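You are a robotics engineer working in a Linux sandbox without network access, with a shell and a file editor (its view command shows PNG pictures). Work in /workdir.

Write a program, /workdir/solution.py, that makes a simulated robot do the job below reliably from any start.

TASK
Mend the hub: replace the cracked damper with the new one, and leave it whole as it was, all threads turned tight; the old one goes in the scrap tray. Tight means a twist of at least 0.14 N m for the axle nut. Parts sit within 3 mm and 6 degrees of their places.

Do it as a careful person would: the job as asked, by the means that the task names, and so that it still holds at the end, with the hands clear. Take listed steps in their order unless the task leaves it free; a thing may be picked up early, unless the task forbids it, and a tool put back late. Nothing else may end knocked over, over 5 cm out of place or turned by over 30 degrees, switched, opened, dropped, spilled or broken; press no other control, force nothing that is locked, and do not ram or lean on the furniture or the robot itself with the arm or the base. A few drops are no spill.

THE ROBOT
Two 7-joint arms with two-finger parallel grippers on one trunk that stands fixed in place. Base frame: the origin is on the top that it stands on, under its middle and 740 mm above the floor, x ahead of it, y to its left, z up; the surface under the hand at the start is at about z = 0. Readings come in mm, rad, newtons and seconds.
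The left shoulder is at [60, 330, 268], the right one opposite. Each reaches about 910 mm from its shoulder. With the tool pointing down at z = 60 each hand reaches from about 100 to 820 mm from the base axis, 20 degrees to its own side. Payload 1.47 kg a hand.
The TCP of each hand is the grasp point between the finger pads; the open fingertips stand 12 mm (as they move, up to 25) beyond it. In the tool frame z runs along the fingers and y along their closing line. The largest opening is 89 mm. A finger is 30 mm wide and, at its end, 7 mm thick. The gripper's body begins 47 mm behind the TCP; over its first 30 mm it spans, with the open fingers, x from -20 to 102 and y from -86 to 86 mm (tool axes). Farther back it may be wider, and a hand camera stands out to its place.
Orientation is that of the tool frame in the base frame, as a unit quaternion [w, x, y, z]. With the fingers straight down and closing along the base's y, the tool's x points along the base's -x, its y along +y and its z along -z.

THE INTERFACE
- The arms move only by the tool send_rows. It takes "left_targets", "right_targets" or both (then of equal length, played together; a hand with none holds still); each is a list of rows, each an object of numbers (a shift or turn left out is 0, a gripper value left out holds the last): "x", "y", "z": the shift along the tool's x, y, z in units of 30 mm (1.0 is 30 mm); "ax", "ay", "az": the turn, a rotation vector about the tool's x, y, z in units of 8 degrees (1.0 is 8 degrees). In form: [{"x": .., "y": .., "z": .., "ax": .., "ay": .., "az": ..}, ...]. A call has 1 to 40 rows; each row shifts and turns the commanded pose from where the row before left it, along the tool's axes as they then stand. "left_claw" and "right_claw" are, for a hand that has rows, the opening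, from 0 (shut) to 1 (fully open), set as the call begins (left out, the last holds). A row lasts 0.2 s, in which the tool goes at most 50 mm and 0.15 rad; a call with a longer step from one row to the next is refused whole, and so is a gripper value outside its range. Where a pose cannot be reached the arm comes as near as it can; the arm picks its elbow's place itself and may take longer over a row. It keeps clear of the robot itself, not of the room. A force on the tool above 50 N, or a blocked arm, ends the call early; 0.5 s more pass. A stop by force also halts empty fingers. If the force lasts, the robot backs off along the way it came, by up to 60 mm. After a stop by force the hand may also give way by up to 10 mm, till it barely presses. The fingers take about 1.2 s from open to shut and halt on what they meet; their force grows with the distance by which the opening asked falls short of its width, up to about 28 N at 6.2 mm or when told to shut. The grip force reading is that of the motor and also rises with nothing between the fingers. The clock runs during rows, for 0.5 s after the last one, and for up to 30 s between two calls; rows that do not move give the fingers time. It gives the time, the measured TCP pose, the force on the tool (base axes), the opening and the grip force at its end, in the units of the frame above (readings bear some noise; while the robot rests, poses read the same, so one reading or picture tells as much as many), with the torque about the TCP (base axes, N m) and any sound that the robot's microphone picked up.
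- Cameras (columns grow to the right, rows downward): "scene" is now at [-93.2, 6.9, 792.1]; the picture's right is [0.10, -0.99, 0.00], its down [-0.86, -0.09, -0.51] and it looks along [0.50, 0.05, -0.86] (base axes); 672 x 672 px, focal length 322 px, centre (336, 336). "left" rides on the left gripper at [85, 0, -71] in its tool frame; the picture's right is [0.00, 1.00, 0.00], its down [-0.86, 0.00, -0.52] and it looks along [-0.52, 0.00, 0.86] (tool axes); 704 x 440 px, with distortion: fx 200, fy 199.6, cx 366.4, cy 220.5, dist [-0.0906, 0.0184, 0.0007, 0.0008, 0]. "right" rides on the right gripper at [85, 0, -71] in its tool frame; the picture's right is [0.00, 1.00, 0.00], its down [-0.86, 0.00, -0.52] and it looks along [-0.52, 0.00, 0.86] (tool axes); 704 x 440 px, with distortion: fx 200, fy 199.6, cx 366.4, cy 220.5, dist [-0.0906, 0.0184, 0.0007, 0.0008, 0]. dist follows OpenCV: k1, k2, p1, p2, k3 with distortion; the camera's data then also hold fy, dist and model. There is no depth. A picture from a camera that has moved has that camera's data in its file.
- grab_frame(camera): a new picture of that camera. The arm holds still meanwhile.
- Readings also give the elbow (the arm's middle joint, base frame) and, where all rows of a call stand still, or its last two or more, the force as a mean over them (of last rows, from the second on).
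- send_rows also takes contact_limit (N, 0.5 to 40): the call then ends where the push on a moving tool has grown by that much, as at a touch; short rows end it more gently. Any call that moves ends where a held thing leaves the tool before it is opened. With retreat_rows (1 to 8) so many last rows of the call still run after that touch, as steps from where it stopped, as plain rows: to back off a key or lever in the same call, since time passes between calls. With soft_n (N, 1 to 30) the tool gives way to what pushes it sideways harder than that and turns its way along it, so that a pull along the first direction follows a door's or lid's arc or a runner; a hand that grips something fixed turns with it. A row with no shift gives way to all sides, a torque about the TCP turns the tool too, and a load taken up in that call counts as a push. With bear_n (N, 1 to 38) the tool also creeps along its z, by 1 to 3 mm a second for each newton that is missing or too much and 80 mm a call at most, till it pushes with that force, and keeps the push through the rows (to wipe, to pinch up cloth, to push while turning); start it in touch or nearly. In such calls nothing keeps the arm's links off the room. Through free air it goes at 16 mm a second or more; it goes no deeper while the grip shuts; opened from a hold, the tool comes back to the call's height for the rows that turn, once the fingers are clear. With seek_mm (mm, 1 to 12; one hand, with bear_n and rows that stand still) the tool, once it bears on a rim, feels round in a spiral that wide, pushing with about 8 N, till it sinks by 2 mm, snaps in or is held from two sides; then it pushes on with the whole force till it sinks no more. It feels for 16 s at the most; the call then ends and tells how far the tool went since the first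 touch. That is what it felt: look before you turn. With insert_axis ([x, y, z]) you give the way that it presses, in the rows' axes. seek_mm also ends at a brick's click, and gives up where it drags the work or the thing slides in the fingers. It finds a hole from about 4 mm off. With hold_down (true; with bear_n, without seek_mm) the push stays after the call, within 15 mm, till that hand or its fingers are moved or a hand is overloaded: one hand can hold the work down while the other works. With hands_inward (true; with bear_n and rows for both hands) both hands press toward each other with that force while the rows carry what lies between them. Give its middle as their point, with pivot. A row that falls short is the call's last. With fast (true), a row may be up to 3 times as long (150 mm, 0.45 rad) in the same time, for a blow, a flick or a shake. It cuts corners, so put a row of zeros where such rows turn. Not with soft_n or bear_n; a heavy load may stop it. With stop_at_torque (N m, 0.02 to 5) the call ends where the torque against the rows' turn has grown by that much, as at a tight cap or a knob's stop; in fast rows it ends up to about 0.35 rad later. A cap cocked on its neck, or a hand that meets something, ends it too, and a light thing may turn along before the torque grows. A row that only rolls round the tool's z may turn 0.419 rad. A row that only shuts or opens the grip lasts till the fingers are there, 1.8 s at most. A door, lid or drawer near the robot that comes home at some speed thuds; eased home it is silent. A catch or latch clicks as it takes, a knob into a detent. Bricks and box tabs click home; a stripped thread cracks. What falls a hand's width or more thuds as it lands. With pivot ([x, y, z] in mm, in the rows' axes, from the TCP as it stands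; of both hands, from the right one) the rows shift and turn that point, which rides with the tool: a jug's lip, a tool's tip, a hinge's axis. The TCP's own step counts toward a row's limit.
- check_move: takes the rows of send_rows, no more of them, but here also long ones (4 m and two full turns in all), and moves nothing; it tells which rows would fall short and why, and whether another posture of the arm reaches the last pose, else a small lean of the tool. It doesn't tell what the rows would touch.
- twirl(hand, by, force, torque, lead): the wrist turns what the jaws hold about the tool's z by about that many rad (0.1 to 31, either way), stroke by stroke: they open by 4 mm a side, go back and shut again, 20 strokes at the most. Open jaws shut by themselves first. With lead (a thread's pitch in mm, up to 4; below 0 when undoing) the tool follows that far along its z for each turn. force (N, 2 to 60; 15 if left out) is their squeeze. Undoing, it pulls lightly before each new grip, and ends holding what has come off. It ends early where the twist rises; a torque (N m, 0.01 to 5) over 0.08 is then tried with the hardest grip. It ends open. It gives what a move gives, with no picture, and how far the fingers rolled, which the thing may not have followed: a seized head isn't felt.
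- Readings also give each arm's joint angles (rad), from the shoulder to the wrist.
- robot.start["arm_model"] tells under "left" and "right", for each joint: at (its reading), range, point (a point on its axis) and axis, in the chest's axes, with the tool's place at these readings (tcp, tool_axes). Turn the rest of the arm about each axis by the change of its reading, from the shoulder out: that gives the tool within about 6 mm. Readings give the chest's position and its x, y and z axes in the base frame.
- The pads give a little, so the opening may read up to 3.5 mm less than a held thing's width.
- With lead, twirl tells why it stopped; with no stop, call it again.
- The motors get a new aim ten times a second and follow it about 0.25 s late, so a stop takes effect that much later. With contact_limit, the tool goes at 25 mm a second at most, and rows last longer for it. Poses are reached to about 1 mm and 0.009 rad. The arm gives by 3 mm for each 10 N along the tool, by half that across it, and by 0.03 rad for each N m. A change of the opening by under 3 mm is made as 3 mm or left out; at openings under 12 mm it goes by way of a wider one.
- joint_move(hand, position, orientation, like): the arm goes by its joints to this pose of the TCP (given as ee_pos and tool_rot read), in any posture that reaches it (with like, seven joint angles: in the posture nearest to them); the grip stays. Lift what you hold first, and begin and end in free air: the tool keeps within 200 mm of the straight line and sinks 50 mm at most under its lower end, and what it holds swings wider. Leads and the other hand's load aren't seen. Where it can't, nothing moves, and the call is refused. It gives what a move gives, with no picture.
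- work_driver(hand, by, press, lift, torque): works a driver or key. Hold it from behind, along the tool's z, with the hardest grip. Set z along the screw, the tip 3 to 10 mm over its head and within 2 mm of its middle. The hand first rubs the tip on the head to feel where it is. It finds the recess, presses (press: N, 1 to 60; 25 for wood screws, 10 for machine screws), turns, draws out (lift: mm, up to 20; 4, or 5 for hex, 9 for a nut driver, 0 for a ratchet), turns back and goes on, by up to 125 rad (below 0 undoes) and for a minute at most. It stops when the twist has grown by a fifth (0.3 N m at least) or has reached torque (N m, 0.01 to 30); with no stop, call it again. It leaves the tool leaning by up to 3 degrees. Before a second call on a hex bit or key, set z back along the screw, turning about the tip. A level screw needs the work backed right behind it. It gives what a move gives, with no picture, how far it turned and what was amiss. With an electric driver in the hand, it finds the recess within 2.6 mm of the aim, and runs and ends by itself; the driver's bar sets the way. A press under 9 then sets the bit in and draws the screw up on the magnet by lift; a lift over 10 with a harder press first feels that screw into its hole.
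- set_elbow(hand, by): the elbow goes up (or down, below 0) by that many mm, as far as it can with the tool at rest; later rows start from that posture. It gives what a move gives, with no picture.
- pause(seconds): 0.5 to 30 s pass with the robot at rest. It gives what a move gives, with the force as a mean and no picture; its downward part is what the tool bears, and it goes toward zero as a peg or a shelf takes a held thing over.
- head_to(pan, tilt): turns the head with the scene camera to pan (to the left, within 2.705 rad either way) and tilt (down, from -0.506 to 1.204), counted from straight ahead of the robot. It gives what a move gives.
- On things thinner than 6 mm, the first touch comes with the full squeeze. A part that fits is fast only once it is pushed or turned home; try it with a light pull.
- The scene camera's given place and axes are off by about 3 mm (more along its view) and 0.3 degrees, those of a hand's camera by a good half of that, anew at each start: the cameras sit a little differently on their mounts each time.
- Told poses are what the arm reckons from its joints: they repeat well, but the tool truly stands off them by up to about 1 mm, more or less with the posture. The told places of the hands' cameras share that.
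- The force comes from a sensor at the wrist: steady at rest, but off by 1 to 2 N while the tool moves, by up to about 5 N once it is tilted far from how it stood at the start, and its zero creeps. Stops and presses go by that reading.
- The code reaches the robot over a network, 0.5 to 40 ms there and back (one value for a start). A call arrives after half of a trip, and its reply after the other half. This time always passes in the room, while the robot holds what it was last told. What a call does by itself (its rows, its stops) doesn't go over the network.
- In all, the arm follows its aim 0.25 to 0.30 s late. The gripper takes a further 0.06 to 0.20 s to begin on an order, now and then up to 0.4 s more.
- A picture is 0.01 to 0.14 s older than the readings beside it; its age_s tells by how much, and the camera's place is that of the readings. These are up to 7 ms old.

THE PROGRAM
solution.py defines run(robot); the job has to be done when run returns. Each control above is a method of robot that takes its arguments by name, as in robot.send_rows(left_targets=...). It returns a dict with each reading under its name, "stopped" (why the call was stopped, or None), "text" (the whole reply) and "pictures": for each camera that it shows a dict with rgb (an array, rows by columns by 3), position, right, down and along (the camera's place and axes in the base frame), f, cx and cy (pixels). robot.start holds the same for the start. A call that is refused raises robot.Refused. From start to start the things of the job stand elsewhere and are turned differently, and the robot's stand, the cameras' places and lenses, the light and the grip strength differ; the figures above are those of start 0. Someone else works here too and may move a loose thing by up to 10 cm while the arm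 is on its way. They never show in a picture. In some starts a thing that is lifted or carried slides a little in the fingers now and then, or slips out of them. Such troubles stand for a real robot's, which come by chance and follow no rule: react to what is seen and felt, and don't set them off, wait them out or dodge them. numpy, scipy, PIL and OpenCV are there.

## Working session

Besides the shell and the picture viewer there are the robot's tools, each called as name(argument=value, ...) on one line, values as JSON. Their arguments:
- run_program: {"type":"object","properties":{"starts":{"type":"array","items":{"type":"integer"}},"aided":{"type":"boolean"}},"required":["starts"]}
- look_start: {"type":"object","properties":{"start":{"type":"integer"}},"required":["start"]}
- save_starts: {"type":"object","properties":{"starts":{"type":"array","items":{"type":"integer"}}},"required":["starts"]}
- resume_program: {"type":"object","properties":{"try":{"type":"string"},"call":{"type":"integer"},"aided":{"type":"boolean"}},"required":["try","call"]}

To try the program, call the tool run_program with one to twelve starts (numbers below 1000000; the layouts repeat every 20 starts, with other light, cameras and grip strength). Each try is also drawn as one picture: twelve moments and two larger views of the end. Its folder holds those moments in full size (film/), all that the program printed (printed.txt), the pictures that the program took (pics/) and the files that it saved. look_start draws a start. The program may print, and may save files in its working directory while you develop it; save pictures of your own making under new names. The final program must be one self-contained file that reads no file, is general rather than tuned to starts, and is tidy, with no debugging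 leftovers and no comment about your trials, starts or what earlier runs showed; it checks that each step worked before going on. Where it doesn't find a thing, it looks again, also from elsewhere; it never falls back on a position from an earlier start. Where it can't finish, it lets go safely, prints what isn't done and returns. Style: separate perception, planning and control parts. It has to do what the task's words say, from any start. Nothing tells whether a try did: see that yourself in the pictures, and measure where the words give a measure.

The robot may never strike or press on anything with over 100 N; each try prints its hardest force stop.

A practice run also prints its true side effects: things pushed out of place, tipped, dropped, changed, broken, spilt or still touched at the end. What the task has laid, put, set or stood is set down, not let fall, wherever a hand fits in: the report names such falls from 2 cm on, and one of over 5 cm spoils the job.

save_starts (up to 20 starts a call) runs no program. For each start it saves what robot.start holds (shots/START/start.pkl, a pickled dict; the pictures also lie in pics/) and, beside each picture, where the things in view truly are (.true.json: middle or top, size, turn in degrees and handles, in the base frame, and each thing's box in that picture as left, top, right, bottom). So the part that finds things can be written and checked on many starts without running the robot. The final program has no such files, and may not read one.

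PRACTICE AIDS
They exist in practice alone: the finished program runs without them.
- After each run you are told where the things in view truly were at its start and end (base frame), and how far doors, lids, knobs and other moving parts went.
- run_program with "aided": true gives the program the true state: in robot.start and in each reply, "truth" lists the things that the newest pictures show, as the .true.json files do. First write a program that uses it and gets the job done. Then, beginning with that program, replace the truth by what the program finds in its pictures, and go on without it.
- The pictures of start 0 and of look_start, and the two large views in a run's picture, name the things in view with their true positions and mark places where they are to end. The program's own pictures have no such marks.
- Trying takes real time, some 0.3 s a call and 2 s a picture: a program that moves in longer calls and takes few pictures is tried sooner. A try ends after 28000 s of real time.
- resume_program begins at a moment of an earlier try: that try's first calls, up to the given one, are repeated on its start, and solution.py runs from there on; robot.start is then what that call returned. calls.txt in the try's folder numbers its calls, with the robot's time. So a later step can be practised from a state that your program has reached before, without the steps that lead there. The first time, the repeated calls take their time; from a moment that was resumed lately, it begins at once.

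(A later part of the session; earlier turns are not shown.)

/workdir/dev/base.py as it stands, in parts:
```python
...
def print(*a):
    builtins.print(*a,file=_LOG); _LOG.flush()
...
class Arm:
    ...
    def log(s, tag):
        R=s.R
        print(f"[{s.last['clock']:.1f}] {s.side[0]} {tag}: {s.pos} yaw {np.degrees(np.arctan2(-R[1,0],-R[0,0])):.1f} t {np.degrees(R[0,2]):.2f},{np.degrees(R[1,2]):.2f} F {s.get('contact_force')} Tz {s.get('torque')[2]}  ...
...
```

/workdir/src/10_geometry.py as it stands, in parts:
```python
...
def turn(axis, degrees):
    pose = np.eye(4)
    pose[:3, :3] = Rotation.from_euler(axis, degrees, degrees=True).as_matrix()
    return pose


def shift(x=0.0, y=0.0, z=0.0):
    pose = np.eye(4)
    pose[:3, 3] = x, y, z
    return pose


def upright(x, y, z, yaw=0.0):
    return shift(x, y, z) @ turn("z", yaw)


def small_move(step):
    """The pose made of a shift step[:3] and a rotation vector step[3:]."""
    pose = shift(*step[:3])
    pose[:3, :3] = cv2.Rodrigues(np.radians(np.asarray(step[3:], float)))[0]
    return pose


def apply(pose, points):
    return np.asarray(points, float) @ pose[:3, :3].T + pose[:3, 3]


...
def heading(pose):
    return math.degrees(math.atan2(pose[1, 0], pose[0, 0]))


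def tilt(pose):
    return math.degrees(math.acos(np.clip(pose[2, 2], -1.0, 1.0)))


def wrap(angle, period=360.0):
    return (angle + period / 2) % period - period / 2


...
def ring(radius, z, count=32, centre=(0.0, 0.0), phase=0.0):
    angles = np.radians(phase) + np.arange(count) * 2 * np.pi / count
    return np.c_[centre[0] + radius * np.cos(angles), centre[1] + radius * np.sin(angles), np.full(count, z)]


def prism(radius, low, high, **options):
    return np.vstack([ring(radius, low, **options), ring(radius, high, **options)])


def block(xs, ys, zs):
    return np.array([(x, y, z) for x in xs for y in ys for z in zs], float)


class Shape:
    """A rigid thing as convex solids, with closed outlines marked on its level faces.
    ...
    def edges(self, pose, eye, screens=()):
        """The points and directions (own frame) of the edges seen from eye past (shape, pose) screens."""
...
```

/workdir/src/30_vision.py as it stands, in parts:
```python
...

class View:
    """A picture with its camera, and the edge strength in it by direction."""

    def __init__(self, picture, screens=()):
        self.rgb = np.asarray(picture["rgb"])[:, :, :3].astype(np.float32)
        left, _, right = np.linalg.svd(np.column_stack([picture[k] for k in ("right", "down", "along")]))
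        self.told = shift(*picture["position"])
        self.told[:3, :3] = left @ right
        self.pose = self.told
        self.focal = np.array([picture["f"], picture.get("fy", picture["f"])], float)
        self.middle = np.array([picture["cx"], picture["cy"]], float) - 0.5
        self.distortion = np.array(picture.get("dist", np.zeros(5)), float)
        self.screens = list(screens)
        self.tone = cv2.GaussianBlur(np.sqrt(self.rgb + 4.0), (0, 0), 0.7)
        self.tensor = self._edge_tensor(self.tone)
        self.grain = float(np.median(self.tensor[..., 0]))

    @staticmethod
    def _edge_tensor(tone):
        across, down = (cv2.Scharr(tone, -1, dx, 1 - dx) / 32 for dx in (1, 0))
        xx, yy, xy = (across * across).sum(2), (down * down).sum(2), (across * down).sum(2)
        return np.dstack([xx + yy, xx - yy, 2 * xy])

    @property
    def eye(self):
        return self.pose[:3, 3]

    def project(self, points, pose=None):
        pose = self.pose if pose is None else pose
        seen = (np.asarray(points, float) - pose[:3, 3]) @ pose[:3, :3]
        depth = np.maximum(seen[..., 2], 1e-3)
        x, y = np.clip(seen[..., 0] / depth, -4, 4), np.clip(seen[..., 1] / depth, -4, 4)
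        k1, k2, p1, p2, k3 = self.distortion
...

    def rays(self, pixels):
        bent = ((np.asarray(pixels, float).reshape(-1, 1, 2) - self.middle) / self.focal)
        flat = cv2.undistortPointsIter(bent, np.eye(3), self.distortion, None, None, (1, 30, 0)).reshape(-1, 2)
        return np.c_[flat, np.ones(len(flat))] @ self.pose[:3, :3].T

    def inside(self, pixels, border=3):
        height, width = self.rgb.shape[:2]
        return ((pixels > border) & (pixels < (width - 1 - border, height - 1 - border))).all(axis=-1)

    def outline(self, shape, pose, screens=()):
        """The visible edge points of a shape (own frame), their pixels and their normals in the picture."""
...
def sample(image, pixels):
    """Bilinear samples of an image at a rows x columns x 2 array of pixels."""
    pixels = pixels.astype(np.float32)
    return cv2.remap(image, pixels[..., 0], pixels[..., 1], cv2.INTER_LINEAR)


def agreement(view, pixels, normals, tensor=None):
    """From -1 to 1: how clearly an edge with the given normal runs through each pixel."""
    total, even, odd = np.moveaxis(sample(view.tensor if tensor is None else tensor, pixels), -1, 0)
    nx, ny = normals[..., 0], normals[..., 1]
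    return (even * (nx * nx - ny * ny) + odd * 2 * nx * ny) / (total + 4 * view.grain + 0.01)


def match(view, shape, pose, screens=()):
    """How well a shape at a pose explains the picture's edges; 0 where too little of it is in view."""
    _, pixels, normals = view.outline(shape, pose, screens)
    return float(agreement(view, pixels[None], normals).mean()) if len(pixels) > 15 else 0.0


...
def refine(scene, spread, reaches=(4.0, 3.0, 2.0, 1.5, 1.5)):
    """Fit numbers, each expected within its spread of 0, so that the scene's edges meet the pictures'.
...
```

View /workdir/pics/m.png

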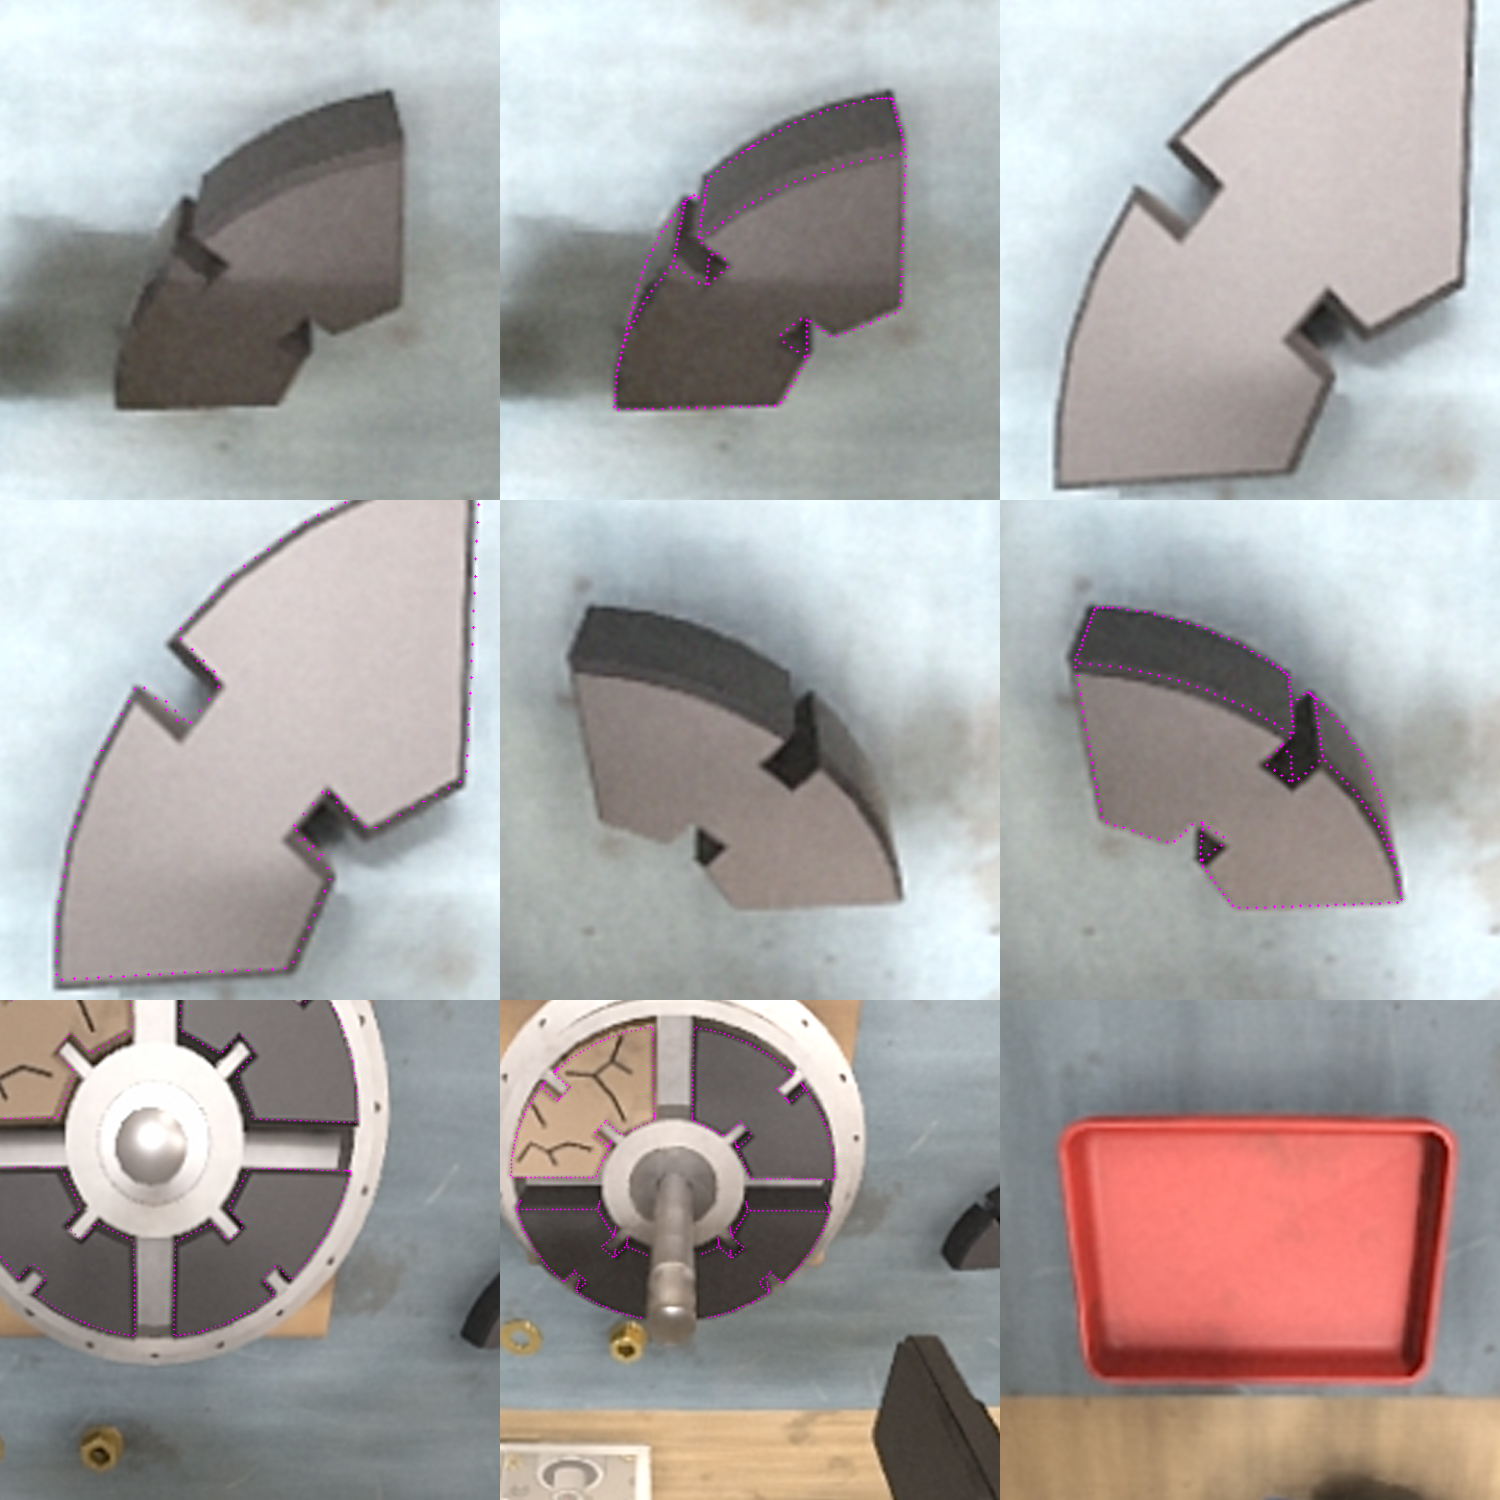

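```bash
cd /workdir && cat > src/20_parts.py <<'E'


def polar(radius, angle):
    return radius * math.cos(math.radians(angle)), radius * math.sin(math.radians(angle))


def bore(radius, height):
    return [(ring(radius, height, 24), 1), (ring(radius, 0.0, 24), -1)]


def boss_marks():
    return [(ring(radius, 55.0, count), 1) for radius, count in ((18.7, 48), (10.9, 32), (6.3, 20))]


def carrier_shape():
    top = 40.0
    teeth = [(*polar(radius, 10 * tooth + angle), top) for tooth in range(36)
             for angle, radius in ((-1.5, 69.4), (1.5, 69.4), (4.3, 76.0), (5.7, 76.0))]
    holes = [(ring(6.5, top, 12, polar(57.4, angle)), 1) for angle in range(0, 360, 45)]
    bolts = [prism(6.2, top, top + 4.7, count=6, centre=polar(40.7, angle)) for angle in range(45, 360, 90)]
    return Shape([prism(23.85, top, 55.0, count=64), *bolts], [(np.array(teeth), 1), *holes, *boss_marks()],
                 [prism(69.4, top - 5, top), prism(56.0, 0.0, top)], spacing=2.5)


def damper_shape():
    """Two rubber blocks and the bridge that joins them. The origin lies 40 mm out from the axle, along x."""
    def layer(side, z, inset):
        outer, inner, gap, slot = 57.0 - inset, 26.7 + inset, 5.8 + inset, 2.6 + inset / 2
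        arc = np.linspace(math.asin(slot / outer), math.pi / 4 - math.asin(gap / outer), 5)
        ends = (math.asin(slot / inner), math.pi / 4 - math.asin(gap / inner))
        return [(radius * math.cos(angle) - 40, side * radius * math.sin(angle), z)
                for radius, angles in ((outer, arc), (inner, ends)) for angle in angles]

    blocks = [np.array([point for z, inset in ((0, 2.0), (5, 0), (22, 0), (24, 0.8)) for point in layer(side, z, inset)])
              for side in (1, -1)]
    return Shape([*blocks, block((-6.1, 9.5), (-3.0, 3.0), (16, 24))])


def tray_shape():
    walls = [block((-70, 70), (side * 46, side * 50), (0, 28)) for side in (1, -1)]
    walls += [block((side * 66, side * 70), (-46, 46), (0, 28)) for side in (1, -1)]
    return Shape([*walls, block((-66, 66), (-46, 46), (0, 4))], spacing=4.0)


def finger_reach(width):
    """How far the fingertips stand beyond the TCP at this opening."""
    return math.sqrt(60.0 ** 2 - ((width - 14) / 2) ** 2) - 34.8


def hand_down(x, y, z, direction):
    """The tool pose with the fingers straight down and the camera standing out in this direction."""
    return upright(x, y, z, direction) @ turn("x", 180)


def finger_points(width, side, profile):
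    """Corners of one finger in the tool frame, from (back from the tip, out from the pad) pairs."""
    return np.array([(x, side * (width / 2 + out), finger_reach(width) - back)
                     for back, out in profile for x in (-15, 0, 15)])


def hand_shape(width):
    """What of the hand stands in its own camera's way."""
    profiles = (((0, 0), (0, 7), (18, 11), (48, 0), (48, 11)), ((42, 0), (40, 17), (80, 42), (90, 0)))
    fingers = [finger_points(width, side, profile) for side in (1, -1) for profile in profiles]
    return Shape(plain=[*fingers, block((-40, 15), (-58, 58), (-120, -44))])


def hand_points(width):
    """Points on the underside of fingers, body and camera, in the tool frame."""
    profile = ((0, 0), (0, 7), (18, 11), (30, 11), (42, 18), (55, 25), (68, 35), (85, 42))
    return np.vstack([finger_points(width, 1, profile), finger_points(width, -1, profile),
                      block((-22, 0, 22), np.linspace(-45, 45, 7), (-47,)),
                      block((-40, 40), (-40, -20, 0, 20, 40), (-80,)),
                      block(np.linspace(30, 104, 7), (-16, 0, 16), (-68,))])


@dataclass(frozen=True, eq=False)
class Grip:
    """A way to hold a part: the tool's pose in the part's frame, the held width, the opening to come in with."""
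    tool: np.ndarray
    width: float
    opening: float


def pinches(width, opening, tips, directions, x=0.0):
    """Grips from above, with the fingertips at the given height in the part's frame."""
    return tuple(Grip(hand_down(x, 0, tips + finger_reach(width), direction), width, opening) for direction in directions)


@dataclass(frozen=True, eq=False)
class Part:
    """A thing on the bench. Its origin is the middle of its underside."""
    name: str
    shape: Shape
    colour: str
    period: float                 # the turn after which it looks the same; 0 if it is round
    seat: float = 0.0             # the height of its underside on the whole hub
    grips: tuple = ()
    weight: float = 0.0

    @property
    def height(self):
        return float(self.shape.corners[:, 2].max())

    @property
    def radius(self):
        return float(np.linalg.norm(self.shape.corners[:, :2], axis=1).max())


ALL_ROUND = range(0, 360, 30)
NUT = Part("axle nut", Shape([prism(11.05, 1.8, 13, count=6), prism(12.3, 0, 1.8)], bore(5.9, 13), spacing=1.2),
           "brass", 60, 167.5, pinches(19.0, 36, 2.5, range(0, 360, 60)))
WASHER = Part("washer", Shape([prism(14, 0, 2.5, count=48)], bore(6.7, 2.5), spacing=1.2),
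              "brass", 0, 165.0, pinches(28.0, 40, -4.0, ALL_ROUND))
COLLAR = Part("collar", Shape([prism(11, 0, 18, count=40)], bore(6.8, 18), spacing=1.2),
              "grey", 0, 147.0, pinches(22.0, 38, 4.0, ALL_ROUND))
CARRIER = Part("sprocket carrier", carrier_shape(), "grey", 90, 92.0, pinches(47.5, 64, 42.0, range(0, 360, 90)), 6.8)
DAMPER_GRIPS = pinches(70.0, 81, 16.0, (0, 180), x=14.0)
NEW_DAMPER = Part("new damper", damper_shape(), "grey", 360, 88.0, DAMPER_GRIPS)
OLD_DAMPER = Part("cracked damper", NEW_DAMPER.shape, "tan", 360, 88.0, DAMPER_GRIPS)
TRAY = Part("scrap tray", tray_shape(), "red", 180)
REST = Part("washer rest", Shape([block((-25, 25), (-3, 3), (0, 7))]), "tan", 180)
BOSS = Shape([prism(23.85, 40, 55, count=64)], boss_marks())

# The fixture, in the hub's frame: the origin is on the bench under the axle, x points away from the robot.
BOARD_TOP, BLOCK_TOP, RIM_TOP, AXLE_TOP = 12.0, 42.0, 103.5, 184.0
BOARD_X, BOARD_Y = (-82.0, 218.0), (-400.0, 400.0)
REST_PLACE = shift(48, -332, BOARD_TOP)
TRAY_FLOOR = 4.0
POCKETS = [upright(0, 0, NEW_DAMPER.seat, angle) @ shift(40) for angle in range(45, 360, 90)]
FIXTURE = Shape(plain=[block((-80, 80), (-80, 80), (0, BLOCK_TOP)), prism(72, BLOCK_TOP, 88), prism(61, 88, RIM_TOP),
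                       prism(5.2, RIM_TOP, AXLE_TOP, count=12)])
THREAD_PITCH = 1.25
E
python3 - <<'E'
s=open('/workdir/src/30_vision.py').read()
i=s.index('class View'); 
s=s.replace('''    def __init__(self, picture, screens=()):''','''    def __init__(self, picture, mount=np.eye(4), screens=()):''').replace("self.pose = self.told\n","self.pose = self.told @ mount\n")
s=s.replace('''        self.tensor = self._edge_tensor(self.tone)''','''        self.tensor = edge_tensor(self.tone)''')
a=s.index('    @staticmethod'); b=s.index('    @property\n    def eye')
s=s[:a]+s[b:]
s=s.replace('''class View:''','''def edge_tensor(image):
    """For each pixel the edge energy, and its two parts by doubled direction."""
    across, down = (cv2.Scharr(image, -1, dx, 1 - dx) / 32 for dx in (1, 0))
    xx, yy, xy = (across * across).sum(2), (down * down).sum(2), (across * down).sum(2)
    return np.dstack([xx + yy, xx - yy, 2 * xy])


class View:''')
a=s.index('    def rays('); b=s.index('    def inside(')
s=s[:a]+s[b:]
s=s.replace("def agreement(view, pixels, normals, tensor=None):","def agreement(view, pixels, normals):").replace("view.tensor if tensor is None else tensor","view.tensor")
s+='''

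def fit(views, shape, pose, screens=(), spread=(4, 4, 0.3, 0.01, 0.01, 6)):
    """The pose near the given one that suits the views best. spread: how far it may shift and turn, in base axes."""
    cameras = [view.pose for view in views]

    def moved(step):
        return shift(*pose[:3, 3]) @ small_move(step) @ shift(*-pose[:3, 3]) @ pose

    return moved(refine(lambda step: [(view, camera, shape, moved(step), screens)
                                      for view, camera in zip(views, cameras)], spread))


def sightings(view, shape, centre, half, turns, count):
    """The likeliest poses of a shape that lies like centre, within half of it and turned by one of turns.

    The picture is redrawn as seen from straight above, and the shape's outline is slid over it.
    """
    lying = shift(*-centre[:3, 3]) @ centre
    points, tangents = shape.edges(lying, np.array([0.0, 0.0, 1e5]))
    points, tangents = apply(lying, points), tangents @ lying[:3, :3].T
    level, size = centre[2, 3] + np.median(points[:, 2]), np.linalg.norm(points[:, :2], axis=1).max()
    cell = max((view.eye[2] - level) / view.focal[0], size / 35)
    rim, span = math.ceil(size / cell) + 1, math.ceil(half / cell)
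    steps = np.arange(-span - rim, span + rim + 1) * cell
    xs, ys = np.meshgrid(centre[0, 3] + steps, centre[1, 3] + steps)
    pixels = view.project(np.dstack([xs, ys, np.full_like(xs, level)]))
    tensor = edge_tensor(sample(view.tone, pixels))
    field = tensor[..., 1:] / (tensor[..., :1] + 6 * view.grain + 0.02) * view.inside(pixels)[..., None]
    even, odd = cv2.split(cv2.GaussianBlur(field.astype(np.float32), (0, 0), 0.8))
    scores = []
    for angle in turns:
        column, row = np.round(apply(turn("z", angle), points)[:, :2] / cell).astype(int).T + rim
        doubled = 2 * (np.arctan2(tangents[:, 1], tangents[:, 0]) + math.radians(angle + 90))
        score = 0.0
        for image, weights in ((even, np.cos(doubled)), (odd, np.sin(doubled))):
            kernel = np.zeros((2 * rim + 1, 2 * rim + 1), np.float32)
            np.add.at(kernel, (row, column), weights / len(weights))
            score = score + cv2.filter2D(image, -1, kernel)[rim:-rim, rim:-rim]
        scores.append(score)
    best, which = np.max(scores, axis=0), np.argmax(scores, axis=0)
    peaks = np.argwhere((best >= cv2.dilate(best, np.ones((7, 7)))) & (best > 0.12))
    peaks = sorted(peaks, key=lambda peak: -best[tuple(peak)])[:count]
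    return [upright(xs[row + rim, column + rim], ys[row + rim, column + rim], centre[2, 3], turns[which[row, column]])
            @ lying for row, column in peaks]


def tint(view, shape, pose, screens=()):
    """The logarithms of red over green and of green over blue on a thing."""
    points = view.outline(shape, pose, screens)[0]
    inner = 0.85 * points + 0.15 * shape.corners.mean(axis=0)
    colours = np.log(sample(view.rgb, view.project(apply(pose, inner))[None])[0] + 3.0)
    return np.median(colours[:, :2] - colours[:, 1:], axis=0)
'''
open('/workdir/src/30_vision.py','w').write(s)
E
cat > dev/pv.py <<'E'
import pickle, json, sys, glob, time
for f in sorted(glob.glob('/workdir/src/*.py')): exec(open(f).read())
np.set_printoptions(precision=2,suppress=True,linewidth=180)
def load(f):
    r=pickle.load(open('/workdir/runs/'+f+'.pkl','rb')); return View(list(r['pictures'].values())[0])
def draw(view,items,size=50,zoom=6,dots=True):
    c=view.project(apply(items[0][1],items[0][0].corners.mean(0))).round().astype(int)
    M=np.array([[zoom,0,(size-c[0])*zoom],[0,zoom,(size-c[1])*zoom]],float)
    im=cv2.warpAffine(view.rgb,M,(2*size*zoom,2*size*zoom),flags=cv2.INTER_CUBIC)
    im=(255*np.clip(im/ max(60,np.percentile(im,99)),0,1)**0.75).astype(np.uint8)
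    for it in items if dots else ():
        for p in view.outline(*it)[1]:
            cv2.circle(im,tuple(int(v) for v in np.round(M[:,:2]@p+M[:,2])),1,(255,0,255),-1)
    return im
def grid(ims,cols,out='/workdir/pics/m.png',size=None):
    size=size or ims[0].shape[0]
    ims=[cv2.resize(i,(size,size),interpolation=cv2.INTER_AREA) for i in ims]
    ims+= [np.zeros_like(ims[0])]*(-len(ims)%cols)
    cv2.imwrite(out,np.vstack([np.hstack(ims[i:i+cols]) for i in range(0,len(ims),cols)])[:,:,::-1])
def ps(p): return f'({p[0,3]:.1f},{p[1,3]:.1f},{p[2,3]:.1f} h{heading(p):.1f} t{tilt(p):.1f})'
E
cat > dev/t8.py <<'E'
exec(open('/workdir/dev/pv.py').read())
for s in range(20):
    r=pickle.load(open(f'/workdir/shots/{s}/start.pkl','rb'))
    T={t['name']:t for t in json.load(open(f'/workdir/shots/{s}/pics/000_scene.true.json'))['things'] if 'centre' in t and not (t['name']=='damper' and t['centre'][2]>50)}
    hub=np.array(T['wheel hub']['centre'][:2])
    for side in('left','right'):
        v=View(r['pictures'][side]); t=time.time()
        C=sightings(v,BOSS,shift(300,-100,92),300,[0],6)
        out=[]
        for c in C:
            c=fit([v],BOSS,c)
            a=max(np.arange(0,90,1.5),key=lambda a:match(v,CARRIER.shape,c@turn('z',a)))
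            p=fit([v],CARRIER.shape,c@turn('z',a)); out.append((match(v,CARRIER.shape,p),p))
        k=np.argmax([o[0] for o in out]); m,p=out[k]
        print(s,side,k,round(m,2),sorted([round(o[0],2) for o in out])[-2:-1],p[:2,3]-hub,round(wrap(heading(p),90),1),round(time.time()-t,1),end=' | ')
        if side=='left':
          for P,n in ((NEW_DAMPER,'damper'),(TRAY,'scrap tray')):
            t=time.time(); C=sightings(v,P.shape,shift(300,100,12),300,np.arange(0,P.period,6),6)
            out=[(match(v,P.shape,p),p) for p in [fit([v],P.shape,c) for c in C]]
            k=np.argmax([o[0] for o in out]); m,p=out[k]
            print(n,k,round(m,2),sorted([round(o[0],2) for o in out])[-2:-1],p[:2,3]-T[n]['centre'][:2],round(wrap(heading(p)-T[n]['yaw'],P.period if n=='damper' else 90)),tint(v,P.shape,p),round(time.time()-t,1),end=' | ')
    print()
E
python3 dev/t8.py
```

```text
0 left 0 0.54 [0.09] [-0.52 -1.7 ] -0.2 1.1 | damper 0 0.7 [0.26] [ 0.49 -3.52] 2 [0.05 0.01] 0.8 | scrap tray 0 0.85 [0.34] [ 0.93 -3.37] 0 [1.09 0.11] 0.3 | 0 right 0 0.69 [0.1] [-0.16 -2.56] 0.1 0.8 | 
1 left 2 0.1 [0.1] [136.6  279.43] -4.7 0.8 | damper 4 0.26 [0.2] [122.7  433.34] -2 [-0.31 -0.4 ] 0.8 | scrap tray 0 0.81 [0.37] [4.56 1.95] 0 [0.75 0.01] 0.4 | 1 right 0 0.61 [0.21] [0.62 3.15] 0.1 0.8 | 
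2 left 0 0.6 [0.14] [0.53 0.  ] -0.2 0.8 | damper 0 0.69 [0.4] [0.65 0.72] 0 [ 0.04 -0.01] 0.8 | scrap tray 0 0.79 [0.35] [4.18 1.05] 0 [1.08 0.11] 0.3 | 2 right 0 0.57 [0.19] [ 0.76 -0.22] -0.1 0.8 | 
3 left 0 0.67 [0.1] [1.34 0.28] -0.1 0.8 | damper 1 0.61 [0.31] [-0.97 -1.21] -3 [-0.03 -0.1 ] 0.9 | scrap tray 0 0.79 [0.42] [ 4.08 -0.95] 0 [0.81 0.01] 0.4 | 3 right 0 0.57 [0.16] [-0.7   1.71] 0.1 1.1 | 
4 left 0 0.55 [0.09] [-1.79 -2.94] -0.2 0.7 | damper 0 0.58 [0.29] [-3.04 -1.97] 3 [ 0.07 -0.01] 0.6 | scrap tray 0 0.83 [0.33] [ 1.78 -2.4 ] -1 [0.98 0.1 ] 0.3 | 4 right 0 0.62 [0.17] [ 1.39 -0.29] 0.0 0.7 | 
5 left 2 0.1 [0.1] [ 95.26 115.99] -22.9 0.8 | damper 1 0.29 [0.19] [ 68.04 -73.6 ] -179 [0.26 0.38] 0.7 | scrap tray 0 0.79 [0.32] [ 6.79 -1.43] 0 [0.94 0.13] 0.3 | 5 right 0 0.58 [0.19] [ 2.25 -2.28] -0.0 0.8 | 
6 left 0 0.58 [0.13] [-1.91  1.49] -0.0 0.8 | damper 0 0.65 [0.28] [-2.74  0.75] 0 [-0.01  0.  ] 0.7 | scrap tray 0 0.83 [0.36] [-3.54 -0.14] 0 [0.88 0.09] 0.3 | 6 right 0 0.73 [0.12] [-2.17  0.07] -0.2 0.8 | 
7 left 0 0.5 [0.12] [-3.12  0.7 ] 0.1 0.8 | damper 2 0.25 [0.24] [-38.21 293.99] 146 [-0.26 -0.3 ] 0.7 | scrap tray 0 0.82 [0.33] [-1.43 -0.75] -1 [0.88 0.04] 0.3 | 7 right 0 0.65 [0.16] [0.27 0.38] -0.1 0.8 | 
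8 left 0 0.6 [0.13] [-1.45  0.92] 0.0 0.8 | damper 1 0.33 [0.28] [-115.8   300.53] 100 [-0.28 -0.36] 0.7 | scrap tray 0 0.83 [0.37] [-3.4   0.28] 0 [0.9  0.05] 0.3 | 8 right 0 0.73 [0.29] [-1.01 -0.64] 0.0 0.8 | 
9 left 0 0.54 [0.11] [-1.59  0.88] 0.1 0.8 | damper 1 0.54 [0.33] [-4.3  -0.67] -3 [-0.01 -0.04] 0.7 | scrap tray 0 0.83 [0.31] [-3.52  2.34] 0 [0.84 0.07] 0.3 | 9 right 0 0.6 [0.23] [1.06 3.13] 0.1 0.9 | 
10 left 0 0.53 [0.11] [-2.01  1.57] -0.1 0.9 | damper 1 0.54 [0.26] [-3.72  1.09] -1 [-0.03 -0.04] 0.6 | scrap tray 0 0.82 [0.33] [1.34 0.45] -1 [0.93 0.07] 0.3 | 10 right 0 0.73 [0.11] [-1.54  0.32] -0.1 0.8 | 
11 left 0 0.47 [0.09] [1.93 3.6 ] 0.3 0.9 | damper 0 0.7 [0.36] [0.76 2.34] 1 [-0.04 -0.08] 1.0 | scrap tray 0 0.78 [0.34] [1.13 2.22] 0 [1.07 0.04] 0.5 | 11 right 0 0.58 [0.2] [1.63 0.65] -0.2 1.2 | 
12 left 0 0.49 [0.12] [-3.42 -2.17] 0.0 1.2 | damper 1 0.63 [0.4] [-2.94 -0.58] 0 [0.02 0.  ] 1.0 | scrap tray 0 0.82 [0.44] [-1.28  0.3 ] -1 [0.97 0.1 ] 0.5 | 12 right 1 0.67 [0.31] [ 0.29 -2.09] -0.0 1.3 | 
13 left 0 0.54 [0.09] [2.49 2.34] 0.2 1.3 | damper 0 0.52 [0.24] [0.75 2.91] 0 [-0.04 -0.06] 1.1 | scrap tray 0 0.83 [0.34] [1.07 0.26] 0 [0.93 0.05] 0.5 | 13 right 0 0.66 [0.19] [ 0.27 -0.83] 0.1 1.2 | 
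14 left 0 0.56 [0.08] [-0.33 -2.02] -0.0 1.2 | damper 0 0.66 [0.18] [ 0.72 -1.86] -2 [-0.01 -0.  ] 1.0 | scrap tray 0 0.81 [0.37] [ 2.84 -0.84] 0 [1.03 0.11] 0.4 | 14 right 0 0.6 [0.14] [3.21 1.62] -0.0 1.2 | 
15 left 0 0.55 [0.09] [0.58 1.24] -0.1 1.3 | damper 0 0.59 [0.32] [-0.67 -0.46] -2 [-0.01 -0.01] 1.0 | scrap tray 0 0.83 [0.31] [ 3.64 -1.58] 0 [0.91 0.08] 0.4 | 15 right 0 0.61 [0.18] [1.42 2.97] -0.1 1.1 | 
16 left 0 0.61 [0.12] [ 1.11 -2.09] 0.1 0.9 | damper 0 0.64 [0.3] [ 2.35 -1.64] -2 [-0.07 -0.12] 0.9 | scrap tray 0 0.8 [0.33] [3.09 0.19] 0 [0.94 0.  ] 0.3 | 16 right 0 0.62 [0.13] [ 0.54 -0.92] 0.2 0.8 | 
17 left 0 0.52 [0.08] [ 0.72 -2.15] 0.1 0.8 | damper 1 0.52 [0.22] [-1.72 -1.86] 0 [0.01 0.02] 0.7 | scrap tray 0 0.82 [0.33] [ 2.81 -3.81] 0 [0.88 0.12] 0.3 | 17 right 0 0.6 [0.13] [-0.42  2.39] 0.0 0.8 | 
18 left 0 0.5 [0.08] [1.36 1.99] 0.1 0.8 | damper 2 0.6 [0.27] [ 0.17 -1.73] -2 [-0.   -0.02] 0.7 | scrap tray 0 0.84 [0.3] [ 1.29 -0.86] 0 [1.   0.09] 0.3 | 18 right 0 0.6 [0.1] [ 1.78 -2.06] 0.1 0.8 | 
19 left 0 0.5 [0.1] [ 3.42 -0.19] 0.1 0.8 | damper 0 0.64 [0.29] [ 4.17 -1.43] 1 [0.02 0.06] 0.7 | scrap tray 0 0.84 [0.31] [ 5.9  -1.25] 0 [0.99 0.15] 0.4 | 19 right 0 0.62 [0.11] [-2.62  0.66] -0.0 1.0 | 
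```

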